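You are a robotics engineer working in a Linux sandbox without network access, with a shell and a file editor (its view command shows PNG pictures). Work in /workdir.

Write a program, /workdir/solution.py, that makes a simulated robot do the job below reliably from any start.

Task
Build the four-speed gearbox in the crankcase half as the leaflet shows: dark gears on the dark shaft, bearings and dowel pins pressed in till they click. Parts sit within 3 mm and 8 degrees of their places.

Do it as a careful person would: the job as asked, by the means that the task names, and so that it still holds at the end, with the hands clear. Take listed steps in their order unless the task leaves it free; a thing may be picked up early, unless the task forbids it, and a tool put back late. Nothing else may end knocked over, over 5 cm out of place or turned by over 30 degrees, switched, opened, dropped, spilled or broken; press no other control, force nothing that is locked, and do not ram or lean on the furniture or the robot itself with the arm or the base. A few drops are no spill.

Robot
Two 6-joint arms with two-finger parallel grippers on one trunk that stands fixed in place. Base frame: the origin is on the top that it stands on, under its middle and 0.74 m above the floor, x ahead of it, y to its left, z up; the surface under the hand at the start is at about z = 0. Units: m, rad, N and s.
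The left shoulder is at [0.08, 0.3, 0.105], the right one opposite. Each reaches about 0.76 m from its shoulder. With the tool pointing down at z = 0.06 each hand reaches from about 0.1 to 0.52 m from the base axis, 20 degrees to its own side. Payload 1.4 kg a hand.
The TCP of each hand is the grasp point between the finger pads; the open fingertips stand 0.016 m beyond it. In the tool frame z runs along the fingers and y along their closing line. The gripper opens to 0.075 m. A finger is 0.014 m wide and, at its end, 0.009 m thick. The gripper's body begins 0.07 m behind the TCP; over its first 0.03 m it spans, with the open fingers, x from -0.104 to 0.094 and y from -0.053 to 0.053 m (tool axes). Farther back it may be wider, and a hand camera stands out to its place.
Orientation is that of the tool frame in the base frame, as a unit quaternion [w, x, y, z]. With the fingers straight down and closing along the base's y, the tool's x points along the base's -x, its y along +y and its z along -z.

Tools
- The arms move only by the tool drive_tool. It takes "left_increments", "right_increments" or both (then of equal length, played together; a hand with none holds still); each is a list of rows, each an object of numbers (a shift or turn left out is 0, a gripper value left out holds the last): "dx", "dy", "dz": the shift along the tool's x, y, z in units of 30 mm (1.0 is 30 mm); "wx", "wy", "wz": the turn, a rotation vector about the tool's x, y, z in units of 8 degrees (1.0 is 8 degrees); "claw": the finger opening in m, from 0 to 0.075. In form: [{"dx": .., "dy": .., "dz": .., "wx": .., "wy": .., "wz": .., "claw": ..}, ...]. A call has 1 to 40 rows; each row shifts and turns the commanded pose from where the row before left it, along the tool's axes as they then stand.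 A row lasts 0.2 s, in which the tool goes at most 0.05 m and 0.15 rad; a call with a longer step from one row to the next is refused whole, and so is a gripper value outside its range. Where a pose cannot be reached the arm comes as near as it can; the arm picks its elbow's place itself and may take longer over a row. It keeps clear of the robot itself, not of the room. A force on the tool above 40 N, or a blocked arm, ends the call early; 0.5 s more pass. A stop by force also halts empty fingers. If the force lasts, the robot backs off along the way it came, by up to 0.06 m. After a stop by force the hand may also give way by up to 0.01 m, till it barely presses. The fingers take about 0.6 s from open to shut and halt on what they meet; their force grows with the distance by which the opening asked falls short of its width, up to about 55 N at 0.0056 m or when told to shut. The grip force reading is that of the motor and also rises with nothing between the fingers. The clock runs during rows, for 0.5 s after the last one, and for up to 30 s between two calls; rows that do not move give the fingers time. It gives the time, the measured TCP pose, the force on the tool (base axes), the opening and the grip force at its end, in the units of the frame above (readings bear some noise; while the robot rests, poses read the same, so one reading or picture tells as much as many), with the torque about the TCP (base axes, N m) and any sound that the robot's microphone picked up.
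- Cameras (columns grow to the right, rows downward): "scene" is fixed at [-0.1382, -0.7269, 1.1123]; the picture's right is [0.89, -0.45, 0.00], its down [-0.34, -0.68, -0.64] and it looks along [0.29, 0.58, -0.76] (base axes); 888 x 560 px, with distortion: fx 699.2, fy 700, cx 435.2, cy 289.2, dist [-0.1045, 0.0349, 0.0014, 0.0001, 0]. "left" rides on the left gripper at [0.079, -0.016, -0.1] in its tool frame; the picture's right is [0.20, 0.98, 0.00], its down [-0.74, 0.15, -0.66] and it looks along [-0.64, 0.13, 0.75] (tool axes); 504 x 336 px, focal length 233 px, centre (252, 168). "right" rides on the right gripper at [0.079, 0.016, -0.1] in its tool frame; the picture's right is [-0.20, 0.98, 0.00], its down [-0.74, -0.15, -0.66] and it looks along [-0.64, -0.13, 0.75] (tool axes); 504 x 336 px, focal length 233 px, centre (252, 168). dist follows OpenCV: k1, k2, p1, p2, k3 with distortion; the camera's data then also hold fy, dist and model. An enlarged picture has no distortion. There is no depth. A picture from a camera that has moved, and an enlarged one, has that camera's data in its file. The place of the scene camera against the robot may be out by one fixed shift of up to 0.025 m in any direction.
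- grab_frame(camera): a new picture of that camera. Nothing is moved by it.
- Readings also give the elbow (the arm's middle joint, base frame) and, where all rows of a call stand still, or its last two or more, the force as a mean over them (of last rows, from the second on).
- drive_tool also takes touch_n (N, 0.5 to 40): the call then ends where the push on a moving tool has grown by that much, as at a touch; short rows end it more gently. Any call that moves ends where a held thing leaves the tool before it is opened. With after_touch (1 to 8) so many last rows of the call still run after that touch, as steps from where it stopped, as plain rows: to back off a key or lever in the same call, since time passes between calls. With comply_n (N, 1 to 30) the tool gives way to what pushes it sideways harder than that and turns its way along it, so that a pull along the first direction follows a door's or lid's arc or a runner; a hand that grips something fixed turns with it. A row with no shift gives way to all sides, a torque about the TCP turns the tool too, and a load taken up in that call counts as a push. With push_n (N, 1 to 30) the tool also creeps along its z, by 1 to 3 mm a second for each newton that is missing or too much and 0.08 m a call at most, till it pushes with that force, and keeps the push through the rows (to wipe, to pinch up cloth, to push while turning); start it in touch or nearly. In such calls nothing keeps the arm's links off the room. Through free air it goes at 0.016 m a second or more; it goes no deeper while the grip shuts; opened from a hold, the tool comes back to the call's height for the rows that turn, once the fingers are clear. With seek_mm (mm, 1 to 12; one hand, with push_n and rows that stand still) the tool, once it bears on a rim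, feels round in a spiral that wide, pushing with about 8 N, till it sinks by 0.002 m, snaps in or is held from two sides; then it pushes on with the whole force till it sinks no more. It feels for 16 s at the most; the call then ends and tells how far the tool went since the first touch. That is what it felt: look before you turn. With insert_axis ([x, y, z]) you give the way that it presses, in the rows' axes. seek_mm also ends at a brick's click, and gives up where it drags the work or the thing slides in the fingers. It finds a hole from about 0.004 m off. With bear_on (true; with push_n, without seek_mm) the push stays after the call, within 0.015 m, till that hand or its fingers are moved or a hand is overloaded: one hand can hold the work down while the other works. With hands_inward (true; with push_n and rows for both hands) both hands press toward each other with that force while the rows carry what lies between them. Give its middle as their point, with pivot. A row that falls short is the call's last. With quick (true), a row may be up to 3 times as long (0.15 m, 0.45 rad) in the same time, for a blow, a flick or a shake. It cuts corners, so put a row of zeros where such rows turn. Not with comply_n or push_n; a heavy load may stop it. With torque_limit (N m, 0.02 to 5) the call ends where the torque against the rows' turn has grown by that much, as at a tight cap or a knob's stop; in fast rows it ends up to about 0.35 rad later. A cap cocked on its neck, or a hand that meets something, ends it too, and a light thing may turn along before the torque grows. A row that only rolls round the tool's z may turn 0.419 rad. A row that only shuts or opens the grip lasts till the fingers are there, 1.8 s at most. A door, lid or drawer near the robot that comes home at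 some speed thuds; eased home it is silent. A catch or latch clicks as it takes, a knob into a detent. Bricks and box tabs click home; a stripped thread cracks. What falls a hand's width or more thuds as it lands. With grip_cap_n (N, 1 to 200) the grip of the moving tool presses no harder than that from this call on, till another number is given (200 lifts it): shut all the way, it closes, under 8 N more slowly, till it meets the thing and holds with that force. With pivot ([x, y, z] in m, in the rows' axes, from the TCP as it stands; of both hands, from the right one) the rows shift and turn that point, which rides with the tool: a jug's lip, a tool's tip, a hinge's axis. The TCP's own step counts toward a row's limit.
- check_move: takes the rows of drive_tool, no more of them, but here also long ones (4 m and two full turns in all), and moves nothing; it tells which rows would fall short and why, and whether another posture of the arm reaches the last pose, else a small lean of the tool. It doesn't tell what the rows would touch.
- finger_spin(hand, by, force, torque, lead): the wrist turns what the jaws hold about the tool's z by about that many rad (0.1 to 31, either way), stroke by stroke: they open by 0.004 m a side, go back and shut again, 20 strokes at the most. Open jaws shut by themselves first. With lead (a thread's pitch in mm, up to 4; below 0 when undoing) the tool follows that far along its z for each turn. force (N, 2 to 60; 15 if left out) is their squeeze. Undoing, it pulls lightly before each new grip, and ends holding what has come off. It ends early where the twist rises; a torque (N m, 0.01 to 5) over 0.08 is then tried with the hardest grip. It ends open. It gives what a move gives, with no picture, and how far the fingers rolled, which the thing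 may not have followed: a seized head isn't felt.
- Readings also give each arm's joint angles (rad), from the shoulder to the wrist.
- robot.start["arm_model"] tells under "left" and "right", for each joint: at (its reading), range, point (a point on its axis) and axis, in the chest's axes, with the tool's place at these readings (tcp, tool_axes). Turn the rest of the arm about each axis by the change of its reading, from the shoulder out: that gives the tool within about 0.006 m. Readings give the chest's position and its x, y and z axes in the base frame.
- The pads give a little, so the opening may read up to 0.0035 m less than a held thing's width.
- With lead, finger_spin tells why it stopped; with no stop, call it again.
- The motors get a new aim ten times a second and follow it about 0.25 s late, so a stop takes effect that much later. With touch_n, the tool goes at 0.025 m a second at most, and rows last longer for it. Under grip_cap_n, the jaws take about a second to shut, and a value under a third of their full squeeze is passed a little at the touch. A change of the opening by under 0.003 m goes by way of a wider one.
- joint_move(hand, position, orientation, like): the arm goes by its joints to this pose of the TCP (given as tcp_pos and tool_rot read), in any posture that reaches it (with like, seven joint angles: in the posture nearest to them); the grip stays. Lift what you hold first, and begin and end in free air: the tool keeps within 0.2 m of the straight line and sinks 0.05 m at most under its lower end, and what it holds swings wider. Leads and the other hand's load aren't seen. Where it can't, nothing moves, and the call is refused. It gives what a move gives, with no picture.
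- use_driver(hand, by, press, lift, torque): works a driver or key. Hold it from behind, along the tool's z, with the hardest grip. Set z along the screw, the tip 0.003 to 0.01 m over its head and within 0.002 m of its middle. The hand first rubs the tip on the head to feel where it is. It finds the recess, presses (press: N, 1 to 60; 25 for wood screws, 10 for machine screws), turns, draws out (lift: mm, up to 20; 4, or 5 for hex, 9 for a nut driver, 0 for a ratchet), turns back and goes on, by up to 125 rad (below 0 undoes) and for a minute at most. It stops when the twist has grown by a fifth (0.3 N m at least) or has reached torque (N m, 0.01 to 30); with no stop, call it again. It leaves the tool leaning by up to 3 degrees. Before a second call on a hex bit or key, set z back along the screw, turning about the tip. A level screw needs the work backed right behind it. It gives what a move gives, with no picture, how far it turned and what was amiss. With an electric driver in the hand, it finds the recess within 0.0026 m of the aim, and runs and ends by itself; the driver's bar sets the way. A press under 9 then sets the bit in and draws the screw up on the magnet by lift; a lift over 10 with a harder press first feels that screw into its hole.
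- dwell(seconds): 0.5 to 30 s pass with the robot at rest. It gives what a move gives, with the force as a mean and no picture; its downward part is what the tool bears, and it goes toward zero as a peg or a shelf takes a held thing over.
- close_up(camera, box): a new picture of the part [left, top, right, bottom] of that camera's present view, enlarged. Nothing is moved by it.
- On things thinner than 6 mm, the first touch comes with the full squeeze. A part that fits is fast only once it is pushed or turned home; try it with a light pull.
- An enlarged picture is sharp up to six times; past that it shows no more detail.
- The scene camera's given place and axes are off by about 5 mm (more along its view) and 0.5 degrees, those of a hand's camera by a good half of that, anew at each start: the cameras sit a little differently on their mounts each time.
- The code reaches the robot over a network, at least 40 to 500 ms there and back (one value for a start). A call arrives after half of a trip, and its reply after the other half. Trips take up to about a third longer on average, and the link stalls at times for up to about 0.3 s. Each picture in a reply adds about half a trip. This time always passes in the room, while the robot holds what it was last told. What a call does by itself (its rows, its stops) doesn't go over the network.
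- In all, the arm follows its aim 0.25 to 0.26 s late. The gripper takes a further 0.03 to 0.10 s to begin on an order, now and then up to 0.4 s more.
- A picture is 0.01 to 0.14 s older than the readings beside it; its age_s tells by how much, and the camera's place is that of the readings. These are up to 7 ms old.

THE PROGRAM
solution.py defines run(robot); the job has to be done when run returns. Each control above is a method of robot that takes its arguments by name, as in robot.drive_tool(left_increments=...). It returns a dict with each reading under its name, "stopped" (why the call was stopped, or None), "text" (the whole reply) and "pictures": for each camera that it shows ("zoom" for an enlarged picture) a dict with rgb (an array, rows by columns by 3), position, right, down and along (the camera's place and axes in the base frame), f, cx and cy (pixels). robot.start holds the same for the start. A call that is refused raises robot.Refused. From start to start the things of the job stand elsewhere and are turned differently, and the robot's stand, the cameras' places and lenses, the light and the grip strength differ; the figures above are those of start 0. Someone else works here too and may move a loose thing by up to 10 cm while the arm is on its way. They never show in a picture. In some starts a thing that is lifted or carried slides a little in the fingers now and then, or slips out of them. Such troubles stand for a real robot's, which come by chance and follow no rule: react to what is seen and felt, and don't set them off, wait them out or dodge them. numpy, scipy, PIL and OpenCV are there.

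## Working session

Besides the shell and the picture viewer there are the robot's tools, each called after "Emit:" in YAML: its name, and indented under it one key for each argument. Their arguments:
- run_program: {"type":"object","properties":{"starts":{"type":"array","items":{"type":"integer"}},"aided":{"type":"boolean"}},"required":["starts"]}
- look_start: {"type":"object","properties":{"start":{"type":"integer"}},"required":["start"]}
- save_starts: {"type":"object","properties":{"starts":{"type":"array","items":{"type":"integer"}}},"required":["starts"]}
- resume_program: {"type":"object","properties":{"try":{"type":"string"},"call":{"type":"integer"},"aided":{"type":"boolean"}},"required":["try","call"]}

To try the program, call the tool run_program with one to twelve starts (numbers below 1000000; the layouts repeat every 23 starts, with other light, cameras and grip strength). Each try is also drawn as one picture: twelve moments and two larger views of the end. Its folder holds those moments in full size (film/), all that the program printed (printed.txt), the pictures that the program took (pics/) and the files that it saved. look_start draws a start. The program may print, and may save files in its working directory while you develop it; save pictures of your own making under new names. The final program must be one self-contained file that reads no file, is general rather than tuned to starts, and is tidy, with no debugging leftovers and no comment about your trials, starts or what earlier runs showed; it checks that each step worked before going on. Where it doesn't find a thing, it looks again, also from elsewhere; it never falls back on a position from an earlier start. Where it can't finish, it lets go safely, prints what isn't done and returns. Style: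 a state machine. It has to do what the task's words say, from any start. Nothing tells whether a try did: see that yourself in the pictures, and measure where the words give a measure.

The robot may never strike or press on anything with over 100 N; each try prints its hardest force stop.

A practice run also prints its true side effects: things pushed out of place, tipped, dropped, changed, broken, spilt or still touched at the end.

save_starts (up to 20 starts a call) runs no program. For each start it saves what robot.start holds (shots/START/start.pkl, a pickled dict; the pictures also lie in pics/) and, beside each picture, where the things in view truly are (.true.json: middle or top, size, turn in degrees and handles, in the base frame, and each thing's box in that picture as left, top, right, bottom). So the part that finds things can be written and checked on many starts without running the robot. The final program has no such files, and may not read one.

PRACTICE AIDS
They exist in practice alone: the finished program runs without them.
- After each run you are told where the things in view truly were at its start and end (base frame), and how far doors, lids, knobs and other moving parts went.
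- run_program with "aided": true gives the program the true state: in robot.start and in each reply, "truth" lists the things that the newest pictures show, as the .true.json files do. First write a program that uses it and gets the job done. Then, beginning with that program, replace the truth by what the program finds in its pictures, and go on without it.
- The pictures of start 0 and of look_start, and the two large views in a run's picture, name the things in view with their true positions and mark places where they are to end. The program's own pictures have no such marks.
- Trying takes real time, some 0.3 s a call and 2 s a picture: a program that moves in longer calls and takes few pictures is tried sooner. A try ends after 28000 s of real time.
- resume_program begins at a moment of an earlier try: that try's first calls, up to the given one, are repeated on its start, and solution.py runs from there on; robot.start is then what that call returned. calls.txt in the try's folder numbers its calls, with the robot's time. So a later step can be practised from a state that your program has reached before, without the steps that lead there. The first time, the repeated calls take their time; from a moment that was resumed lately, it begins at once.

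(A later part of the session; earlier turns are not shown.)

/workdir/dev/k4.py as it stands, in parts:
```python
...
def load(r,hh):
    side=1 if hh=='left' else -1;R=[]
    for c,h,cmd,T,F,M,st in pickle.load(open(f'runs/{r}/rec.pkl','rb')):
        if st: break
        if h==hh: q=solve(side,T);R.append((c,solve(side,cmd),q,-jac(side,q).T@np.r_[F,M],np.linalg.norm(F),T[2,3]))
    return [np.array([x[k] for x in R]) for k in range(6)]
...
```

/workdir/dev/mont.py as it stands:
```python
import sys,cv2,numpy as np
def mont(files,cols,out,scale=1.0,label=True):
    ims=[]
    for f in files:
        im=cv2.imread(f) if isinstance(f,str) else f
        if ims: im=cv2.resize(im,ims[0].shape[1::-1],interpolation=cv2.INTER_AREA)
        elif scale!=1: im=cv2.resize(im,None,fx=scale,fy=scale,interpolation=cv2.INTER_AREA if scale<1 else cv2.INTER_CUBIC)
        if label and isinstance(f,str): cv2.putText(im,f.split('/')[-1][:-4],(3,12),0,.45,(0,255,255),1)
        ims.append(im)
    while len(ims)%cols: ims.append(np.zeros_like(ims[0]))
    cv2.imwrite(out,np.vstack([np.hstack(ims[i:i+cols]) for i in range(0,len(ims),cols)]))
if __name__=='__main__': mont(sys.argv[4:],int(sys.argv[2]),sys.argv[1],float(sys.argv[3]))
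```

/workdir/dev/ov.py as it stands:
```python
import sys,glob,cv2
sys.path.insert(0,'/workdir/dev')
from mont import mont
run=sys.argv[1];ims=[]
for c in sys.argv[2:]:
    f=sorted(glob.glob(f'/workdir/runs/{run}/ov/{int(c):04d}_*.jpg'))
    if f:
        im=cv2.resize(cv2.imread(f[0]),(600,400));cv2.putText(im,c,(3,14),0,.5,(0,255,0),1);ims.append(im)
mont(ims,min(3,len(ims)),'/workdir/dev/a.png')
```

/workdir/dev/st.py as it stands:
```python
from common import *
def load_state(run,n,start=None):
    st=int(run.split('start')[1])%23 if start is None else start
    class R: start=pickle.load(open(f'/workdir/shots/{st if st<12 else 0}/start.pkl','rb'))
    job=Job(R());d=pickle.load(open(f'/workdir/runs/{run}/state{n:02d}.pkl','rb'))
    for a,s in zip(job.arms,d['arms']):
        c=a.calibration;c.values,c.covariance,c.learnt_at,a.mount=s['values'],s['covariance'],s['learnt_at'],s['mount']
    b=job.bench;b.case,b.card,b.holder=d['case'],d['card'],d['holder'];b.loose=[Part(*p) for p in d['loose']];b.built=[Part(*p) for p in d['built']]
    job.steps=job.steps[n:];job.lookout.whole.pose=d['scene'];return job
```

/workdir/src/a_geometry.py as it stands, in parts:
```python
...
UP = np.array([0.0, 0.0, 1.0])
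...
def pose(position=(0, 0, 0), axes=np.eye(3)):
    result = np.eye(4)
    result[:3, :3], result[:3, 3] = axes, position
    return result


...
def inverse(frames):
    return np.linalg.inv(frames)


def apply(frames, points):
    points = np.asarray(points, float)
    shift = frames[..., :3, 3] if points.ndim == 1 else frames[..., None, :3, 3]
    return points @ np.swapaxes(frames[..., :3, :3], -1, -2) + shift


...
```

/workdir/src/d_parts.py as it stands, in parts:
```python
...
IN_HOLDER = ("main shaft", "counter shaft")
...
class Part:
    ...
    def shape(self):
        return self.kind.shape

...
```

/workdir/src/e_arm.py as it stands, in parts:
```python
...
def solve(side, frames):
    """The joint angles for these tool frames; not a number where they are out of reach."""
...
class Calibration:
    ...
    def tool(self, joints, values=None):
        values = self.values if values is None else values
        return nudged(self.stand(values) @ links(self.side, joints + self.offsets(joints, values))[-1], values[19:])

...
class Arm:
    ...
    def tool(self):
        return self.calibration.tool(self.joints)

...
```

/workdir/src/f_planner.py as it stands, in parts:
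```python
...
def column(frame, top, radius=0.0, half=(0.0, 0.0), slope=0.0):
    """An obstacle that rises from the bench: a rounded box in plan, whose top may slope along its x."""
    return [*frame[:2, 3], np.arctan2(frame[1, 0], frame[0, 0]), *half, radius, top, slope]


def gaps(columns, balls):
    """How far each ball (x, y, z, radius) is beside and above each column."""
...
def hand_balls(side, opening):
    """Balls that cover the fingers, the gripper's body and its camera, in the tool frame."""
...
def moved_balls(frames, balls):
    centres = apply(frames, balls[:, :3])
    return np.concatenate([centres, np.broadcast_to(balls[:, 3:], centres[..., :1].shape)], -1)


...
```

View /workdir/dev/a.png

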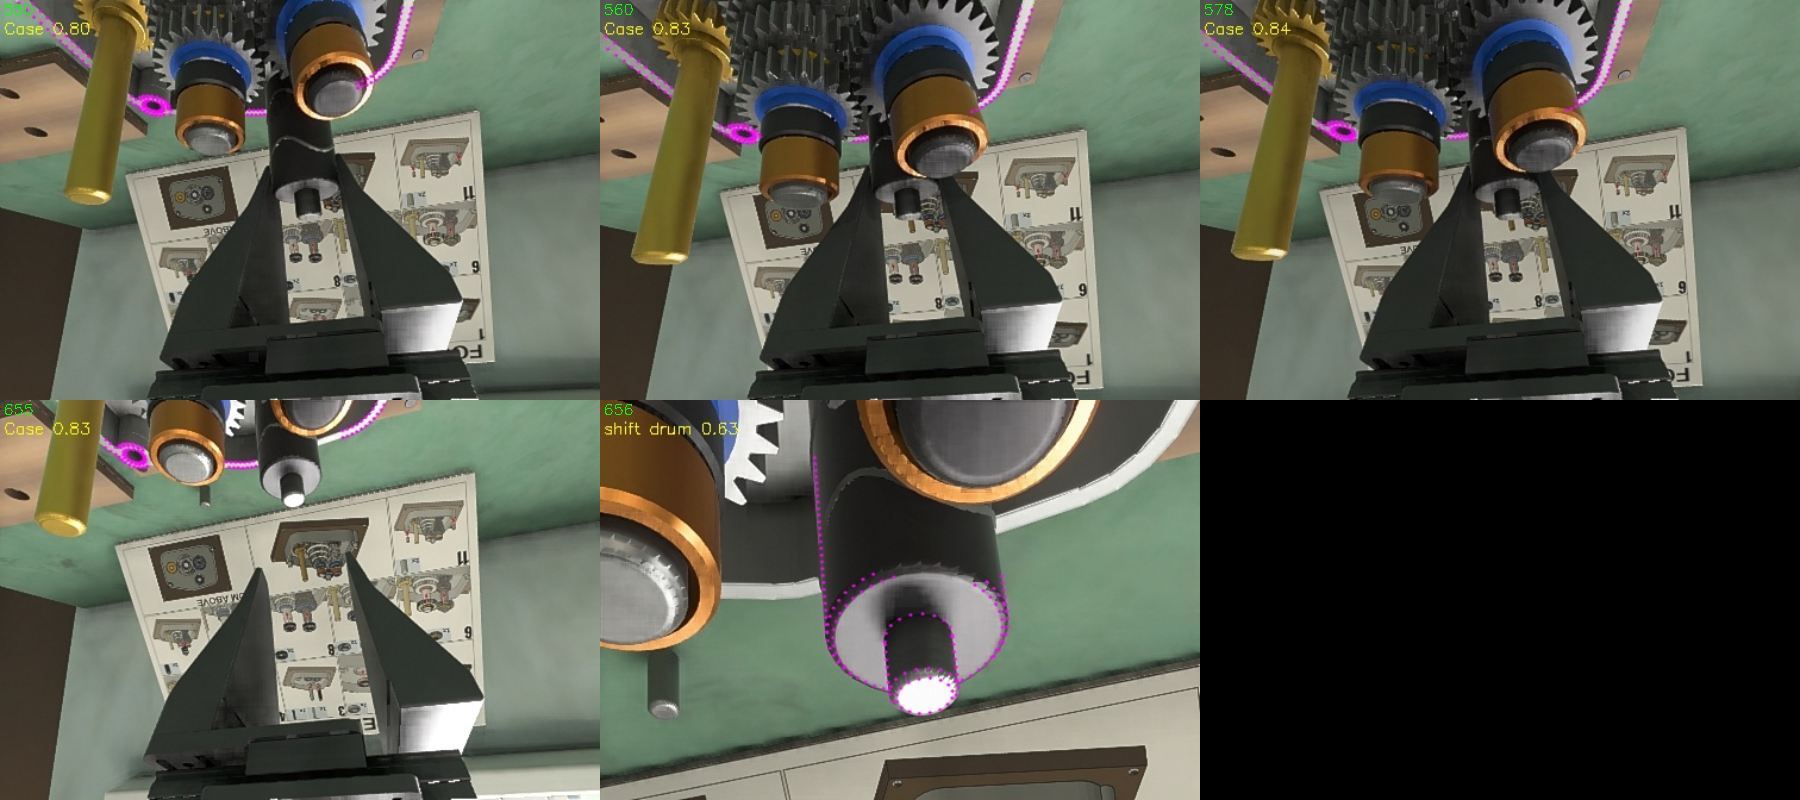

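```bash
cd /workdir/dev; python3 ov.py 012_start3 658 675 678 689 692 705 708 719 726; awk '$1>=642 && $1<=692' ../runs/012_start3/log.txt | grep -v "nudge\|centre\|ALIGN\|ENTER" | cut -c1-150 | grep -v "drive r 2 "
```

```text
 642 1095.3   fit shift drum q0.61 n120 d [-0.3 -0.1  0. ] [-0.   0.2 -0.2] at [ 422.8 -236.5   41.4] z [ 0.2 -0.2]
 650 1108.5     . drive r 7  p [ 407.5 -268.2  101.1] F [-0.3  0.4 -2.2] w 30.5 54.1  
 650 1108.5   lower [ 0.3  1.2 -5.4] aim -7.0 F [-0.3  0.4 -2.2]
 650 1108.5   height 3.6
 650 1108.5 INSERT 
 651 1110.0     . drive r 3  p [ 405.  -268.5   98.2] F [ 2.  0. -1.] w 30.5 53.4  
 651 1110.0   contact line miss [ 1.7 -0.1  2.7] F [ 2.  0. -1.]
 651 1110.0   height 0.7
 651 1110.0 RELEASE 
 652 1111.0     . drive r 1  p [ 405.  -268.5   98. ] F [-0.1 -0.5 -2.4] w 30.5 53.1  
 653 1112.3     . drive r 1  p [ 405.1 -268.4   98.1] F [-0.3  0.1 -0.2] w 40.4 0.0  
 654 1114.7     . drive r 8  p [ 410.1 -267.6  157. ] F [-2.5 -0.1 -0.8] w 40.4 0.0  
 654 1114.7 CHECK 
 655 1114.7   fit Case q0.83 n91 d [-0.4  1.  -0.3] [-0.1  0.5 -0.1] at [ 371.8 -264.2   -0.3] z [0.5 0.1]
 656 1114.7   fit shift drum q0.63 n146 d [-0.4  1.5 -0.8] [ 1.1  0.9 -6.7] at [ 419.7 -235.3   25.2] z [ 1.1 -0.8]
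 656 1114.7    truth [ 408. -270.   67.] tilt 0 z [ 26. 107.]
 656 1114.7 CHOOSE ('dowel pin', 'near pin')
 656 1114.7   plan right  cost 7.2 tilt 20.0 spins -72.0 24.2 short 0.0 from [ 128.5 -476. ] to [ 341.9 -175.    41. ]
 656 1114.7 APPROACH 
 657 1123.5     . drive r 21  p [ 109.5 -516.7   72.7] F [ 0.6 -1.3  1.2] w 23.8 0.2  
 658 1123.5   fit dowel pin q0.73 n116 d [ 3.2  9.5 -0.3] [ 0.9 -0.4 27.8] at [ 131.7 -466.5   -0.3] z [-0.1 -0.9]
 658 1123.5    
 658 1123.5 GRASP 
 659 1126.1     . drive r 4  p [ 112.1 -504.7   53.7] F [-0.5 -0.1  0.7] w 23.8 0.2  
 667 1136.6     . drive r 4  p [ 110.4 -505.4   41.1] F [0.3 0.1 0. ] w 23.8 0.1  
 668 1136.6   fit dowel pin q0.66 n111 d [-0.4  3.7  2.6] [ 0.   0.  41.8] at [ 130.4 -464.7    2.6] z [ 0.1 -0. ]
 671 1141.3     . drive r 1  p [ 109.3 -500.9   37.9] F [-0.2 -0.6  0.2] w 8.3 53.9  
 672 1143.1     . drive r 5  p [ 110.8 -502.3   62.5] F [ 0.2  0.4 -1.7] w 8.3 54.4  
 673 1143.1   fit dowel pin q0.81 n56 d [ 1.1 -2.9 -0.4] [-1.4 -1.5 -4.8] at [ 132.2 -468.9   23.5] z [-2.   0.2]
 673 1143.1   hold [ 4.4  0.8 32. ] [-18.9  -1.9] w 8.3
 673 1143.1 CARRY 
 674 1150.1     . drive r 25  p [ 329.1 -204.4  111.3] F [2.1 1.  0.6] w 8.3 54.0  
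 675 1150.1   fit Case q0.88 n324 d [ 0.7 -0.  -1.7] [ 0.1 -0.4  0.1] at [ 372.9 -265.2   -1.7] z [-0.4 -0.1]
 676 1150.1   fit dowel pin q0.87 n56 d [ 0.8  0.1 -0.6] [ 0.4  0.6 12.5] at [ 346.  -171.8   77.7] z [-0.9 -0.3]
 677 1153.7     . drive r 5  p [ 327.6 -206.3   91.4] F [-0.1 -0.3  1.3] w 8.3 53.8  
 677 1153.7   hold [ 3.9  0.6 32.9] [-18.6  -1.3] w 8.3
 678 1153.7   fit Case q0.85 n275 d [-0.4 -1.3 -0.3] [ 0.1  0.1 -0.2] at [ 371.8 -266.5   -0.3] z [ 0.1 -0.1]
 681 1157.3   fit Case q0.86 n278 d [0.2 0.2 0.4] [ 0.  -0.1  0.1] at [ 372.4 -265.     0.4] z [-0.1 -0. ]
 683 1161.8     . drive r 7  p [ 326.3 -207.7   78.5] F [-0.7  0.2 -0.3] w 8.3 54.4  
 683 1161.8   lower [-0.6 -0.  -5.9] aim -7.0 F [-0.7  0.2 -0.3]
 683 1161.8   height 4.1
 683 1161.8 INSERT 
 684 1163.4     . drive r 4  p [ 325.6 -207.1   74.5] F [0.2 0.  9.6] w 8.3 54.0  {'heard': 'snap'}
 684 1163.4   bear 10 [0.2 0.  9.6] [ 335.5 -176.5   73.8] True
 685 1164.5     . drive r 1  p [ 326.6 -207.4   75.4] F [-0.6 -0.4  0.9] w 8.3 54.1  
 685 1164.5   height 1.1
 685 1164.5 RELEASE 
 686 1165.5     . drive r 1  p [ 326.6 -208.2   75.6] F [-1.   0.1 -1.6] w 8.3 54.1  
 687 1166.8     . drive r 1  p [ 326.5 -208.    75.7] F [ 0.3  0.6 -0.1] w 18.4 0.0  
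 688 1168.6     . drive r 5  p [ 327.6 -208.   109.8] F [ 0.1  0.7 -1.3] w 18.4 0.1  
 688 1168.6 CHECK 
 689 1168.6   fit Case q0.87 n283 d [ 0.6 -0.   0.3] [ 0.1 -0.1 -0.1] at [ 372.7 -265.2    0.3] z [-0.1 -0.1]
 690 1168.6   fit dowel pin q0.56 n98 d [0.  0.  1.2] [-0.3 -0.3  4.2] at [ 341.9 -174.9   42.2] z [ 0.3 -0.3]
 690 1168.6    
 690 1168.6 CHOOSE ('dowel pin', 'far pin')
 690 1168.6   plan right  cost 5.9 tilt 15.0 spins 24.0 36.2 short 6.9 from [ 513.5 -335.7] to [ 422.5 -332.8   41. ]
 690 1168.6 APPROACH 
 691 1175.5     . drive r 15  p [ 500.9 -371.2   60.7] F [ 3.4 -0.9  0.5] w 24.4 0.0  
 692 1175.5   fit dowel pin q0.71 n115 d [ 1.2  1.7 -1.5] [-1.2  1.5 -0.6] at [ 514.8 -334.1   -1.5] z [1.9 0.5]
 692 1175.5    
 692 1175.5 GRASP 
```

View /workdir/dev/a.png

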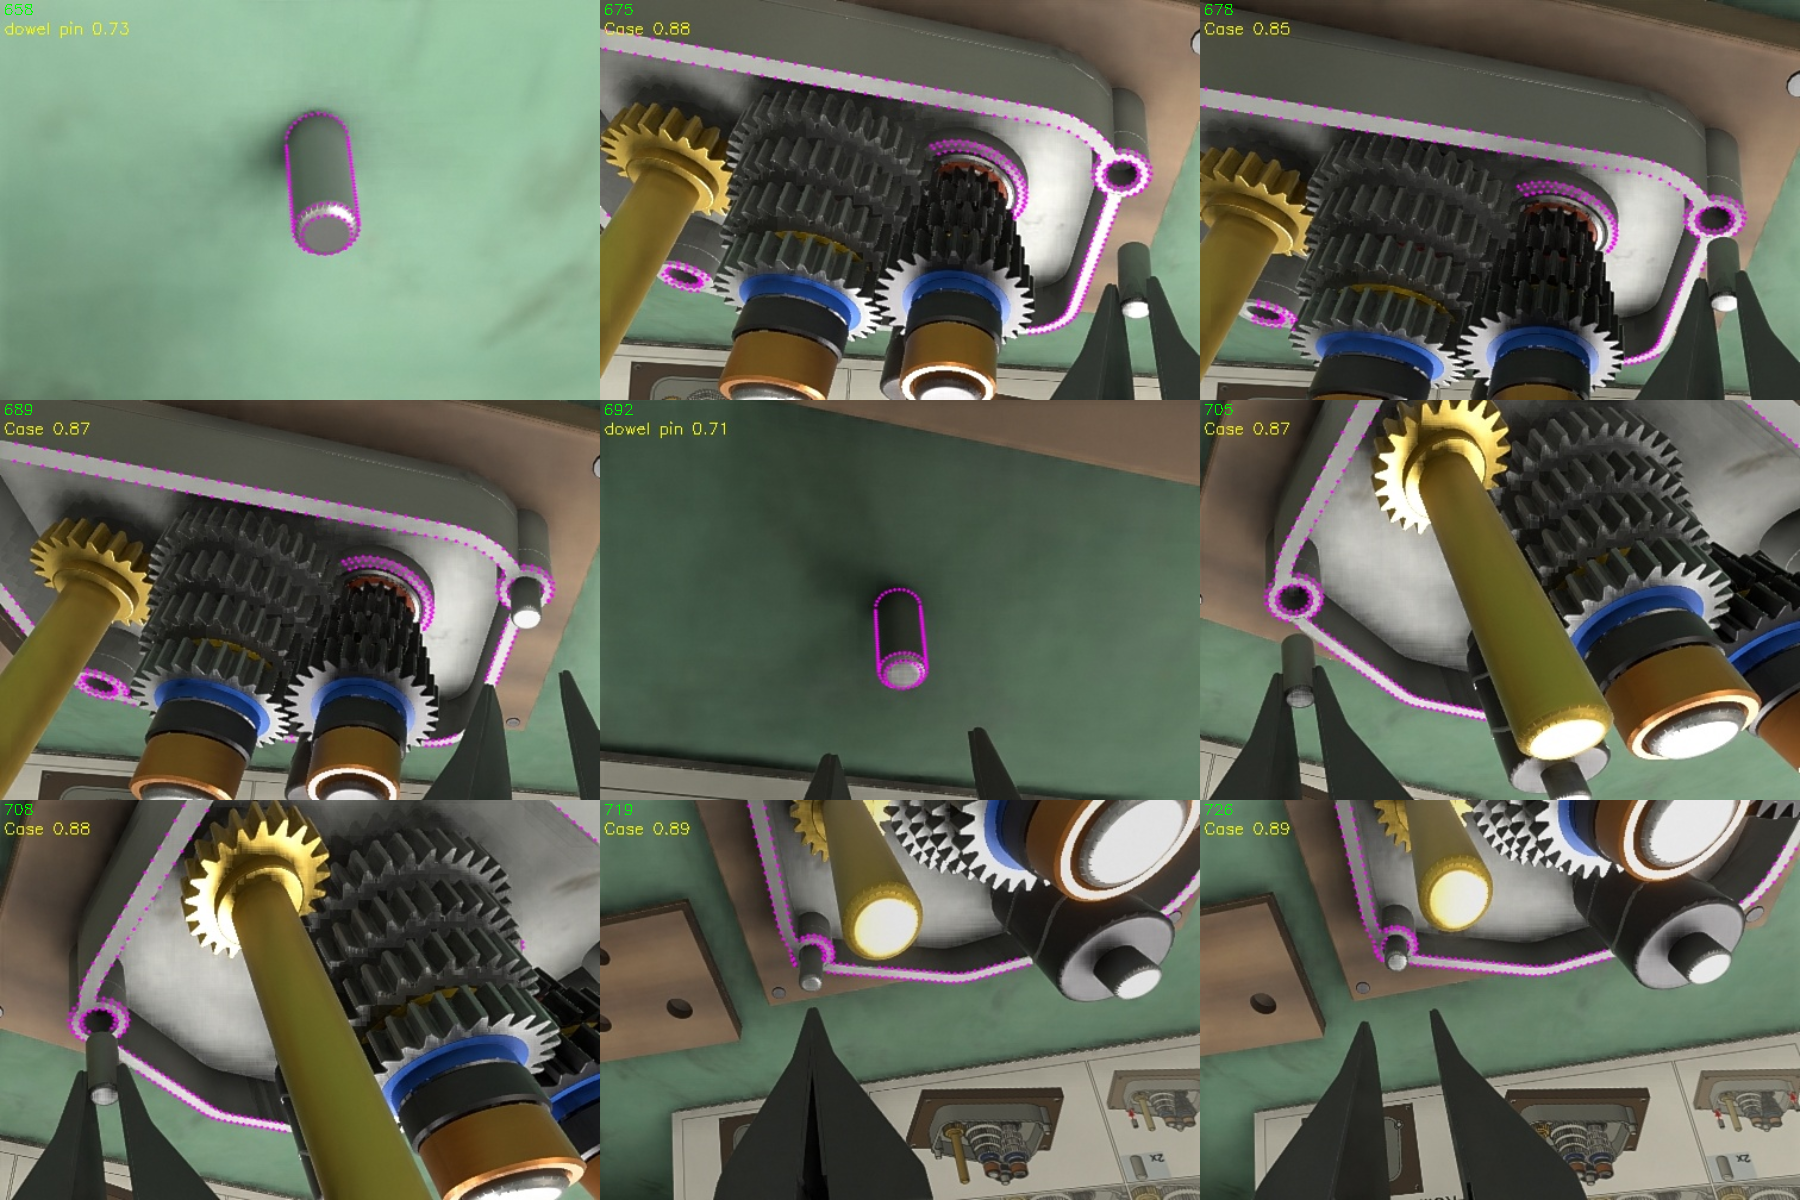

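```bash
cd /workdir/dev; cat > c1.py <<'E'
from st import *
run,n,a,b=sys.argv[1],int(sys.argv[2]),int(sys.argv[3]),int(sys.argv[4])
job=load_state(run,n);arms={x.name:x for x in job.arms}
for c,h,cmd,act,F,T,st in pickle.load(open(f'/workdir/runs/{run}/rec.pkl','rb')):
    if a<=c<=b:
        arm=arms[h];tool=arm.calibration.tool(solve(arm.side,act));B=hand_balls(arm.side,.02);W=moved_balls(tool,B);out=[]
        for p in job.bench.built:
            if 'shaft' in p.name or 'drum' in p.name:
                top=apply(p.frame,p.shape.height*UP);col=np.array([column(pose(top),top[2],.012 if p.name in IN_HOLDER else .007)])
                be,ab=gaps(col,W);d=np.where(ab>0,np.hypot(np.maximum(be,0),ab),np.maximum(be,ab))[:,0];i=d.argmin()
                if d[i]<.03: out.append(f'{p.name[:4]} {d[i]*1e3:.0f} top@{(apply(inverse(tool),top)*1e3).round()}')
        print(c,F,out)
E
python3 c1.py 012_start3 18 688 727; python3 c1.py 012_start0 18 925 941
```

```text
688 [0.1, 0.7, -1.3] ['main 27 top@[-16. -57.  -7.]']
691 [3.4, -0.9, 0.5] []
693 [0.9, 0.0, 1.1] []
694 [-0.5, -0.1, 1.2] []
696 [-1.4, 0.1, 0.7] []
697 [-1.2, 0.5, 0.9] []
698 [0.5, -0.1, 1.1] []
699 [0.2, -0.3, -0.1] []
700 [-2.4, 0.5, 0.8] []
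701 [-1.8, 0.1, -0.4] []
702 [-0.5, -0.1, -1.3] []
704 [1.5, 0.2, 0.9] ['kick 14 top@[ 19.  45. -41.]']
707 [2.8, -0.4, 0.4] ['kick 5 top@[ 11.  44. -54.]']
709 [0.4, -0.8, -0.1] ['kick 5 top@[ 11.  44. -54.]']
710 [-0.1, 0.7, -0.7] ['kick 5 top@[ 10.  45. -54.]']
711 [0.0, 0.1, -0.2] ['kick 5 top@[ 10.  45. -54.]']
712 [0.7, 0.0, -0.2] ['kick 5 top@[ 10.  45. -54.]']
713 [0.4, -0.2, -0.1] ['kick 5 top@[ 10.  45. -54.]']
714 [-0.2, 0.2, 0.4] ['coun 26 top@[-14.  83. -42.]', 'kick 0 top@[ 10.  45. -62.]']
715 [-0.7, 0.0, -0.4] ['coun 26 top@[-13.  83. -42.]', 'kick 1 top@[ 10.  45. -61.]']
716 [0.6, 0.0, 0.1] ['coun 26 top@[-14.  83. -41.]', 'kick 1 top@[ 10.  45. -61.]']
717 [0.8, -0.1, -1.1] ['kick 14 top@[ 17.  45. -34.]']
718 [-2.5, 0.1, -1.7] []
720 [-0.2, -0.5, 1.1] []
721 [-2.1, -0.1, -0.5] []
722 [0.4, 0.6, 10.2] []
723 [-0.4, 1.5, 3.9] []
724 [0.6, -0.4, -1.0] []
725 [-2.6, -1.0, -1.2] []
925 [-1.3, -1.5, 0.0] ['coun 26 top@[-36.  79. -38.]', 'kick 1 top@[ -2.  46. -58.]']
926 [-0.9, -0.5, -0.4] ['coun 27 top@[-35.  79. -37.]', 'kick 2 top@[ -1.  46. -57.]']
927 [2.2, 2.5, 0.5] ['coun 27 top@[-34.  78. -38.]', 'kick 1 top@[ -0.  46. -58.]']
928 [-3.5, -2.5, -1.8] ['kick 15 top@[  7.  48. -30.]']
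929 [-1.8, -1.7, -1.0] ['kick 29 top@[ 38. -42. -24.]']
931 [3.8, 1.3, 0.2] ['kick 27 top@[ 39. -42. -41.]']
932 [0.2, 0.2, -0.4] ['kick 27 top@[ 39. -42. -42.]']
933 [2.3, 1.7, 0.4] ['kick 27 top@[ 39. -42. -39.]']
934 [0.3, 0.7, -0.5] ['kick 26 top@[ 39. -41. -39.]']
935 [-2.8, -3.1, -0.6] ['kick 25 top@[ 39. -41. -48.]']
936 [1.1, 0.1, 13.4] ['kick 24 top@[ 41. -41. -51.]']
937 [-1.5, -2.6, 14.5] ['kick 26 top@[ 42. -42. -51.]']
938 [-1.9, -0.3, 23.2] ['kick 25 top@[ 43. -41. -55.]']
939 [0.1, 0.0, 26.6] ['kick 23 top@[ 43. -39. -61.]']
940 [0.9, -1.0, 4.3] ['kick 24 top@[ 40. -41. -49.]']
941 [-0.3, -0.7, 0.2] ['kick 23 top@[ 41. -39. -50.]']
```

```bash
cd /workdir && ls && wc -l src/*.py dev/*.py && ls runs | tail -30
```

```text
__pycache__
dev
pics
runs
shots
solution.py
src
start0
    88 src/a_geometry.py
   121 src/b_shapes.py
   229 src/c_vision.py
   171 src/d_parts.py
   320 src/e_arm.py
   216 src/f_planner.py
   145 src/g_search.py
   518 src/h_job.py
     8 dev/build.py
    12 dev/c1.py
    16 dev/common.py
    17 dev/data.py
    25 dev/e2.py
    45 dev/e3.py
    21 dev/e4.py
    26 dev/g1.py
    28 dev/g2.py
    43 dev/g3.py
    22 dev/g4.py
    31 dev/g5.py
    45 dev/g6.py
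    23 dev/g7.py
    50 dev/g8.py
   136 dev/hooks.py
    18 dev/ins.py
    19 dev/k0.py
    17 dev/k1.py
    31 dev/k2.py
    17 dev/k3.py
    21 dev/k4.py
    20 dev/k5.py
    15 dev/k6.py
    26 dev/k7.py
     9 dev/k8.py
    84 dev/lib0.py
    57 dev/mock.py
    12 dev/mont.py
     9 dev/ov.py
     9 dev/p1.py
     8 dev/p2.py
    15 dev/plot.py
     4 dev/q.py
    19 dev/rect.py
    23 dev/s1.py
    23 dev/s2.py
    15 dev/s3.py
    21 dev/s4.py
    19 dev/s5.py
     9 dev/s6.py
     9 dev/st.py
     7 dev/t1.py
    12 dev/t2.py
    15 dev/t3.py
     7 dev/v1.py
     7 dev/v2.py
    27 dev/vis0.py
    22 dev/x1.py
    32 dev/x2.py
  3014 total
002_start0
003_start0
004_start0
005_start0
005_start10
005_start11
005_start2
005_start4
005_start9
006_start0
006_start4
007_start0
007_start2
008_start0
008_start2
009_start0
009_start2
010_start0
010_start2
010_start4
011_start0
011_start1
012_start0
012_start1
012_start2
012_start3
012_start4
012_start6
```

```bash
cd /workdir && cat src/a_geometry.py src/b_shapes.py
```

```text
"""Builds the four-speed gearbox in the crankcase half, in the leaflet's order."""
from dataclasses import dataclass
from enum import Enum, auto

import cv2
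import numpy as np
from scipy.spatial import ConvexHull
from scipy.spatial.transform import Rotation

MM = 0.001
DEG = np.pi / 180
UP = np.array([0.0, 0.0, 1.0])


# ---------------------------------------------------------------- poses

def rotation(vector):
    return cv2.Rodrigues(np.array(vector, float))[0]


def rotation_vector(matrix):
    return Rotation.from_matrix(matrix).as_rotvec()


def pose(position=(0, 0, 0), axes=np.eye(3)):
    result = np.eye(4)
    result[:3, :3], result[:3, 3] = axes, position
    return result


def about(axis, angles):
    """Frames turned about x, y or z (axis 0, 1 or 2), one for each angle."""
    frames = np.tile(np.eye(4), np.shape(angles) + (1, 1))
    i, j = (axis + 1) % 3, (axis + 2) % 3
    frames[..., i, i] = frames[..., j, j] = np.cos(angles)
    frames[..., j, i], frames[..., i, j] = np.sin(angles), -np.sin(angles)
    return frames


def raised(frames, heights):
    """The frames moved straight up, by one height or by one each."""
    return frames + np.multiply.outer(heights, pose(UP) - np.eye(4))


def inverse(frames):
    return np.linalg.inv(frames)


def apply(frames, points):
    points = np.asarray(points, float)
    shift = frames[..., :3, 3] if points.ndim == 1 else frames[..., None, :3, 3]
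    return points @ np.swapaxes(frames[..., :3, :3], -1, -2) + shift


def nudged(frame, twist):
    """The frame shifted and turned along its own axes."""
    return frame @ pose(twist[:3], rotation(twist[3:]))


def twist_between(start, end):
    step = inverse(start) @ end
    return np.r_[step[:3, 3], rotation_vector(step[:3, :3])]


def unit(vectors):
    return vectors / np.maximum(np.linalg.norm(vectors, axis=-1, keepdims=True), 1e-12)


def swing(start, end):
    """The shortest rotation that takes one direction into another."""
    axis = np.cross(start, end)
    return rotation(unit(axis) * np.arctan2(np.linalg.norm(axis), start @ end))


def lean(frame):
    """The angle between a frame's z and the vertical."""
    return np.arccos(np.clip(frame[2, 2], -1, 1))


def upright(frame):
    """The frame with its z swung into the vertical."""
    return pose(frame[:3, 3], swing(frame[:3, 2], UP) @ frame[:3, :3])


def between(start, end, shares):
    """Frames along the straight way from one frame to another."""
    twist = twist_between(start, end)
    return np.array([nudged(start, share * twist) for share in shares])
# ---------------------------------------------------------------- shapes (sizes in mm)

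def circle(radius, height, spacing, centre=(0, 0)):
    """Points and tangents round a level circle."""
    count = max(16, int(2 * np.pi * radius / spacing))
    angles = (np.arange(count) + 0.5) * 2 * np.pi / count
    outward = np.stack([np.cos(angles), np.sin(angles), 0 * angles], 1)
    return outward * radius + [*centre, height], np.cross(UP, outward)


def polyline(corners, spacing):
    """Points and tangents evenly spread along a chain of straight lines."""
    corners = np.asarray(corners, float)
    lengths = np.r_[0, np.cumsum(np.linalg.norm(np.diff(corners, axis=0), axis=1))]
    count = max(1, int(round(lengths[-1] / spacing)))
    stations = (np.arange(count) + 0.5) * lengths[-1] / count
    index = np.searchsorted(lengths, stations) - 1
    tangents = unit(corners[index + 1] - corners[index])
    return corners[index] + tangents * (stations - lengths[index])[:, None], tangents


def joined(curves):
    return np.vstack([points for points, _ in curves]), np.vstack([tangents for _, tangents in curves])


class Convex:
    """The convex hull of some points."""

    def __init__(self, corners):
        self.corners = np.asarray(corners, float) * MM
        self.planes = np.unique(ConvexHull(self.corners).equations.round(7), axis=0)

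    def distance(self, points):
        return (points @ self.planes[:, :3].T + self.planes[:, 3]).max(-1)

    def hides(self, points, eye, margin):
        height = points @ self.planes[:, :3].T + self.planes[:, 3] - margin
        rate = (eye - points) @ self.planes[:, :3].T
        crossing = -height / np.where(np.abs(rate) < 1e-12, 1e-12, rate)
        enter = np.where(rate < 0, crossing, 0).max(1)
        leave = np.where(rate >= 0, crossing, 1).min(1)
        return np.maximum(enter, 0) < np.minimum(leave, 1)


class Turned:
    """A body of revolution, from its profile (radius, height) taken from the top inside outward and down."""
    grain = 0.6 * MM

    def __init__(self, profile, teeth=0, face=0.0, spacing=2.0):
        self.profile = np.array(profile, float) * MM
        self.teeth, self.face, self.spacing = teeth, face * MM, spacing * MM
        self.radius, self.height = self.profile.max(0)
        self.middle = np.array([0, 0, self.height / 2])
        self.drums = [(r0, z1, z0) for (r0, z0), (r1, z1) in zip(self.profile, self.profile[1:])
                      if r0 == r1 and z0 > z1]
        steps = unit(np.diff(self.profile, axis=0))
        normals = np.stack([-steps[:, 1], steps[:, 0]], 1)
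        self.rims = []
        for index, (radius, height) in enumerate(self.profile):
            if radius > 0 and not (teeth and radius == self.radius):
                self.rims.append((*circle(radius, height, self.spacing), normals[max(index - 1, 0):index + 1]))
        self.flanks = self.tooth_flanks() if teeth else None

    def tooth_flanks(self):
        pitch, flanks = 2 * np.pi / self.teeth, []
        for tooth in range(self.teeth):
            for side in (-1, 1):
                ends = [(self.radius - 3.0 * MM, 0.34), (self.radius, 0.10)]
                flanks.append(polyline([(radius * np.cos((tooth + side * share) * pitch),
                                         radius * np.sin((tooth + side * share) * pitch), self.face)
                                        for radius, share in ends], self.spacing))
        return joined(flanks)

    def edges(self, eye):
        curves = []
        for points, tangents, normals in self.rims:
            sight = unit(eye - points)
            facing = (sight * np.cross(tangents, UP)).sum(1)[:, None] * normals[:, 0] + sight[:, 2:] * normals[:, 1]
            keep = facing.max(1) > 0.05
            curves.append((points[keep], tangents[keep]))
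        for radius, low, high in self.drums:
            if high - low > 4 * MM and np.hypot(*eye[:2]) > radius and not (self.teeth and radius == self.radius):
                for side in (-1, 1):
                    angle = np.arctan2(eye[1], eye[0]) + side * np.arccos(radius / np.hypot(*eye[:2]))
                    foot = radius * np.array([np.cos(angle), np.sin(angle), 0])
                    curves.append(polyline([foot + low * UP, foot + high * UP], 0.75 * self.spacing))
        if self.teeth:
            curves.append(self.flanks)
        points, tangents = joined(curves)
        keep = ~self.hides(points, eye, -0.15 * MM)
        return points[keep], tangents[keep]

    def hides(self, points, eye, margin):
        ray = eye - points
        a, b = (ray[:, :2] ** 2).sum(1) + 1e-15, (points[:, :2] * ray[:, :2]).sum(1)
        rise = np.where(np.abs(ray[:, 2]) < 1e-9, 1e-9, ray[:, 2])
        hidden = np.zeros(len(points), bool)
        for radius, low, high in self.drums:
            root = np.sqrt(np.maximum(b * b - a * ((points[:, :2] ** 2).sum(1) - (radius + margin) ** 2), 0))
            t0, t1 = (low - margin - points[:, 2]) / rise, (high + margin - points[:, 2]) / rise
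            enter = np.maximum(np.maximum((-b - root) / a, np.minimum(t0, t1)), 0)
            hidden |= enter < np.minimum(np.minimum((-b + root) / a, np.maximum(t0, t1)), 1)
        return hidden


def ring(bore, radius, height, chamfer, marks=(), spacing=2.0):
    """A chamfered ring; marks are the radii of circles that show on its face."""
    top = [(r, height) for r in (bore + chamfer, *marks, radius - chamfer)]
    return Turned([(bore, height - chamfer), *top, (radius, height - chamfer), (radius, chamfer)], spacing=spacing)


def rounded(corners, inset):
    """The outline of a polygon whose corners (x, y, radius) are rounded, moved inward by inset."""
    corners, outline = np.array(corners, float), []
    for before, (x, y, radius), after in zip(np.roll(corners, 1, 0), corners, np.roll(corners, -1, 0)):
        a, b = unit(before[:2] - (x, y)), unit(after[:2] - (x, y))
        half = np.arccos(a @ b) / 2
        centre = (x, y) + unit(a + b) * radius / np.sin(half)
        angles = np.arctan2(a[0], -a[1]) + np.linspace(0, np.pi - 2 * half, 7)
        outline += list(centre + (radius - inset) * np.stack([np.cos(angles), np.sin(angles)], 1))
    return np.array(outline)
```

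```bash
cd /workdir && cat src/c_vision.py
```

```text
# ---------------------------------------------------------------- fitting shapes to pictures

class View:
    """A picture, its lens, the pose of its camera and what hides things from it."""
    DIRECTIONS = 12

    def __init__(self, picture):
        left, _, right = np.linalg.svd(np.array([picture[key] for key in ("right", "down", "along")], float).T)
        self.pose = pose(picture["position"], left @ right)
        self.focal = np.array([picture["f"], picture.get("fy", picture["f"])], float)
        self.centre = np.array([picture["cx"], picture["cy"]]) - 0.5
        self.distortion = picture.get("dist")
        self.rgb = np.asarray(picture["rgb"], np.float32)
        self.size = np.array(self.rgb.shape[1::-1])
        self.blockers = []
        self.cache = {}

    @property
    def eye(self):
        return self.pose[:3, 3]

    def distort(self, plane):
        if self.distortion is None:
            return plane
        k1, k2, p1, p2, k3 = self.distortion
        x, y = np.clip(plane[..., 0], -1.3, 1.3), np.clip(plane[..., 1], -1.3, 1.3)
        r2 = x * x + y * y
        gain = 1 + r2 * (k1 + r2 * (k2 + r2 * k3))
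        return np.stack([x * gain + 2 * p1 * x * y + p2 * (r2 + 2 * x * x),
                         y * gain + p1 * (r2 + 2 * y * y) + 2 * p2 * x * y], -1)

    def project(self, points):
        local = apply(inverse(self.pose), points)
        return self.distort(local[..., :2] / np.maximum(local[..., 2:], 1e-4)) * self.focal + self.centre

    def on_plane(self, pixels, height):
        """Where the rays through these pixels meet a level plane."""
        wanted = (np.asarray(pixels, float) - self.centre) / self.focal
        plane = wanted
        for _ in range(6):
            plane = plane + wanted - self.distort(plane)
        rays = np.concatenate([plane, np.ones_like(plane[..., :1])], -1) @ self.pose[:3, :3].T
        return self.eye + rays * (height - self.eye[2]) / np.minimum(rays[..., 2:], -1e-3)

    def scale(self, point):
        """Pixels to a metre at this point."""
        return self.focal[0] / max((point - self.eye) @ self.pose[:3, 2], 0.02)

    def contains(self, pixels, border=2):
        return np.all((pixels >= border) & (pixels < self.size - border - 1), axis=-1)

    def sees(self, points):
        clear = self.contains(self.project(points))
        for shape, frame in self.blockers:
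            back = inverse(frame)
            clear &= ~shape.hides(apply(back, points), apply(back, self.eye), 0.7 * MM)
        return clear

    def gradients(self, shrink=1):
        """Colour gradients along x and y and the local brightness, as seven channels."""
        if ("gradients", shrink) not in self.cache:
            image = self.rgb
            if shrink > 1:
                image = cv2.resize(image, None, fx=1 / shrink, fy=1 / shrink, interpolation=cv2.INTER_AREA)
            image = cv2.GaussianBlur(image, (0, 0), 0.8)
            grey = image.mean(2, keepdims=True)
            image = grey + 2 * (image - grey)
            level = cv2.GaussianBlur(grey, (0, 0), 2.5) + 40
            self.cache["gradients", shrink] = (cv2.Sobel(image, -1, 1, 0, scale=1 / 8),
                                               cv2.Sobel(image, -1, 0, 1, scale=1 / 8), level)
        return self.cache["gradients", shrink]

    def edge_maps(self, shrink):
        """For each direction, how surely an edge with that normal runs by each pixel."""
        if ("maps", shrink) not in self.cache:
            gx, gy, level = self.gradients(shrink)
            xx, xy, yy = (gx * gx).mean(2), (gx * gy).mean(2), (gy * gy).mean(2)
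            size = np.sqrt(xx + yy)
            normal = 0.5 * np.arctan2(2 * xy, xx - yy)
            strength = edge_strength(size / level) * np.clip(size / (cv2.dilate(size, np.ones((3, 3))) + 1e-6), 0, 1) ** 3
            maps = []
            for k in range(self.DIRECTIONS):
                match = strength * np.maximum(np.cos(2 * (normal - k * np.pi / self.DIRECTIONS)), 0) ** 3
                maps.append(cv2.GaussianBlur(cv2.dilate(match.astype(np.float32), np.ones((2, 2))), (0, 0), 0.6))
            self.cache["maps", shrink] = np.array(maps)
        return self.cache["maps", shrink]

    def tinted(self, points, tint):
        """For rows of points, how far the colour at each lies within a tint's ranges."""
        if tint not in self.cache:
            red, green, blue = np.moveaxis(np.log(cv2.GaussianBlur(self.rgb, (0, 0), 0.7) + 12), -1, 0)
            a, b = red - green, blue - green
            self.cache[tint] = ((a > tint[0]) & (a < tint[1]) & (b > tint[2]) & (b < tint[3])).astype(np.float32)
        return sample(self.cache[tint], self.project(points))


def edge_strength(contrast):
    return contrast ** 2 / (contrast ** 2 + 0.018 ** 2)


def sample(image, pixels):
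    pixels = pixels.astype(np.float32)
    return cv2.remap(image, pixels[..., 0], pixels[..., 1], cv2.INTER_LINEAR, borderMode=cv2.BORDER_REPLICATE)


def visible_edges(view, shape, frame):
    """The points and directions of the shape's edges that the view shows, in the shape's frame."""
    points, tangents = shape.edges(apply(inverse(frame), view.eye))
    keep = view.sees(apply(frame, points))
    return points[keep], tangents[keep]


def image_edges(view, frame, points, tangents):
    pixels = view.project(apply(frame, points))
    along = unit(view.project(apply(frame, points + 0.1 * MM * tangents)) - pixels)
    return pixels, np.stack([-along[:, 1], along[:, 0]], 1)


def nearest_edges(view, pixels, normals, reach):
    """Across each outline point, the offset to the likeliest edge and that edge's strength."""
    gx, gy, level = view.gradients()
    steps = np.arange(-np.ceil(2 * reach) - 2, np.ceil(2 * reach) + 3)
    line = pixels[:, None] + steps[None, :, None] * normals[:, None]
    gx, gy, nx, ny = sample(gx, line), sample(gy, line), normals[:, 0, None, None], normals[:, 1, None, None]
    across = np.sqrt(((gx * nx + gy * ny) ** 2).mean(2))
    along = np.sqrt(((gy * nx - gx * ny) ** 2).mean(2))
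    before, middle, after = across[:, :-2], across[:, 1:-1], across[:, 2:]
    contrast = middle / sample(level, line)[:, 1:-1]
    strength = edge_strength(contrast) * (middle ** 2 / (middle ** 2 + along[:, 1:-1] ** 2 + 1e-9)) ** 3
    strength *= (middle >= before) & (middle > after)
    offset = steps[1:-1] + np.clip(0.5 * (before - after) / np.minimum(before + after - 2 * middle, -1e-6), -0.5, 0.5)
    best = np.argmax(strength * contrast ** 0.3 * np.exp(-0.5 * (offset / reach) ** 2), axis=1)
    rows = np.arange(len(pixels))
    return offset[rows, best], strength[rows, best]


@dataclass
class Fit:
    """A shape's pose, the share of its visible outline found there, and how well the pose is fixed."""
    frame: np.ndarray
    quality: float = 0.0
    count: int = 0
    information: np.ndarray = None


def refine(views, shape, frame, spread, reach, prior=None):
    """Moves a shape until its outline lies on the pictures' edges; spread is the prior's uncertainty."""
    prior = frame if prior is None else prior
    stiffness = np.diag(1 / np.asarray(spread, float) ** 2)
    result = Fit(frame)
    for number, width in enumerate(np.r_[np.geomspace(max(reach, 1.2), 1.2, 6), 1.2, 1.2]):
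        if number % 3 == 0:
            outlines = [(view, *visible_edges(view, shape, frame)) for view in views]
            outlines = [outline for outline in outlines if len(outline[1]) >= 8]
            if not outlines:
                return result
        slopes, offsets, strengths = [], [], []
        for view, points, tangents in outlines:
            pixels, normals = image_edges(view, frame, points, tangents)
            offset, strength = nearest_edges(view, pixels, normals, width)
            world = apply(frame, points)
            shift = np.stack([((view.project(world + 1e-5 * axis) - pixels) * normals).sum(1) / 1e-5
                              for axis in frame[:3, :3].T], 1)
            slopes.append(np.hstack([shift, np.cross(points, shift)]))
            offsets.append(offset)
            strengths.append(strength * view.contains(pixels))
        slope, offset, strength = np.vstack(slopes), np.concatenate(offsets), np.concatenate(strengths)
        step, pull = np.zeros(6), stiffness @ twist_between(frame, prior)
        for _ in range(3):
            weight = strength / (1 + ((offset - slope @ step) / width) ** 2) ** 2 / width ** 2
            information = slope.T @ (weight[:, None] * slope) * min(1.0, 80 / len(offset))
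            push = slope.T @ (weight * offset) * min(1.0, 80 / len(offset))
            step = np.linalg.solve(information + stiffness, push + pull)
        frame = nudged(frame, step)
        quality = np.mean(strength * np.exp(-0.5 * ((offset - slope @ step) / 1.2) ** 2))
        result = Fit(frame, float(quality), len(offset), information)
    return result


def slide(view, shape, frame, radius, count, level=False):
    """Slides the outline over the picture by up to radius (m), across the view or level; the best scores and frames."""
    points, tangents = visible_edges(view, shape, frame)
    if len(points) < 12:
        return []
    middle = apply(frame, shape.middle)
    scale = view.scale(middle)
    shrink = int(np.clip(round(scale * shape.grain), 1, 4))
    every = max(1, len(points) // 150)
    pixels, normals = image_edges(view, frame, points[::every], tangents[::every])
    maps = view.edge_maps(shrink)
    span = int(np.ceil(radius * scale / shrink))
    bins = np.rint(np.arctan2(normals[:, 1], normals[:, 0]) / np.pi * view.DIRECTIONS).astype(int) % view.DIRECTIONS
    total = np.zeros((2 * span + 1, 2 * span + 1), np.float32)
    for (x, y), k in zip(((pixels + 0.5) / shrink + 0.5).astype(int).tolist(), bins.tolist()):
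        x0, y0 = max(x - span, 0), max(y - span, 0)
        patch = maps[k, y0:y + span + 1, x0:x + span + 1]
        x0, y0 = x0 - x + span, y0 - y + span
        total[y0:y0 + patch.shape[0], x0:x0 + patch.shape[1]] += patch
    rows, columns = np.nonzero(total >= cv2.dilate(total, np.ones((5, 5))))
    hits = []
    for index in np.argsort(-total[rows, columns])[:count]:
        shift = np.array([columns[index] - span, rows[index] - span]) * shrink
        move = view.on_plane(view.project(middle) + shift, middle[2]) - middle if level \
            else view.pose[:3, :2] @ shift / scale
        hits.append((total[rows[index], columns[index]] / len(pixels), pose(move) @ frame))
    return hits


def variants(view, shape, frame, angle, share):
    """The frame, also tipped toward the camera and spun by an angle, and nearer or farther by a share."""
    middle, steps = apply(frame, shape.middle), (0, -1, 1)
    return [pose(middle + (middle - view.eye) * share * far, rotation(view.pose[:3, 0] * angle * tip))
            @ pose(-middle) @ frame @ about(2, angle * spin) for far in steps for tip in steps for spin in steps]


def locate(view, shape, frame, spread, radius, tries=3, level=False, starts=None):
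    """Finds a shape within radius (m) of a frame or of other starts, whichever way its teeth stand."""
    spins = np.arange(4) * np.pi / 2 / shape.teeth if shape.teeth else [0.0]
    hits = [hit for start in starts or [frame] for spin in spins
            for hit in slide(view, shape, start @ about(2, spin), radius, tries, level)]
    hits.sort(key=lambda hit: -hit[0])
    reach = 2.0 * np.clip(round(view.scale(apply(frame, shape.middle)) * shape.grain), 1, 4)
    fits = [refine([view], shape, start, spread, reach, frame @ about(2, twist_between(frame, start)[5]))
            for _, start in hits[:tries]]
    best = max(fits, key=lambda fit: fit.quality, default=Fit(frame))
    if best.quality > 0.35 and not level:
        prior = frame @ about(2, twist_between(frame, best.frame)[5])
        best = max(best, refine([view], shape, best.frame, spread, 1.5 * reach, prior), key=lambda fit: fit.quality)
    return best
```

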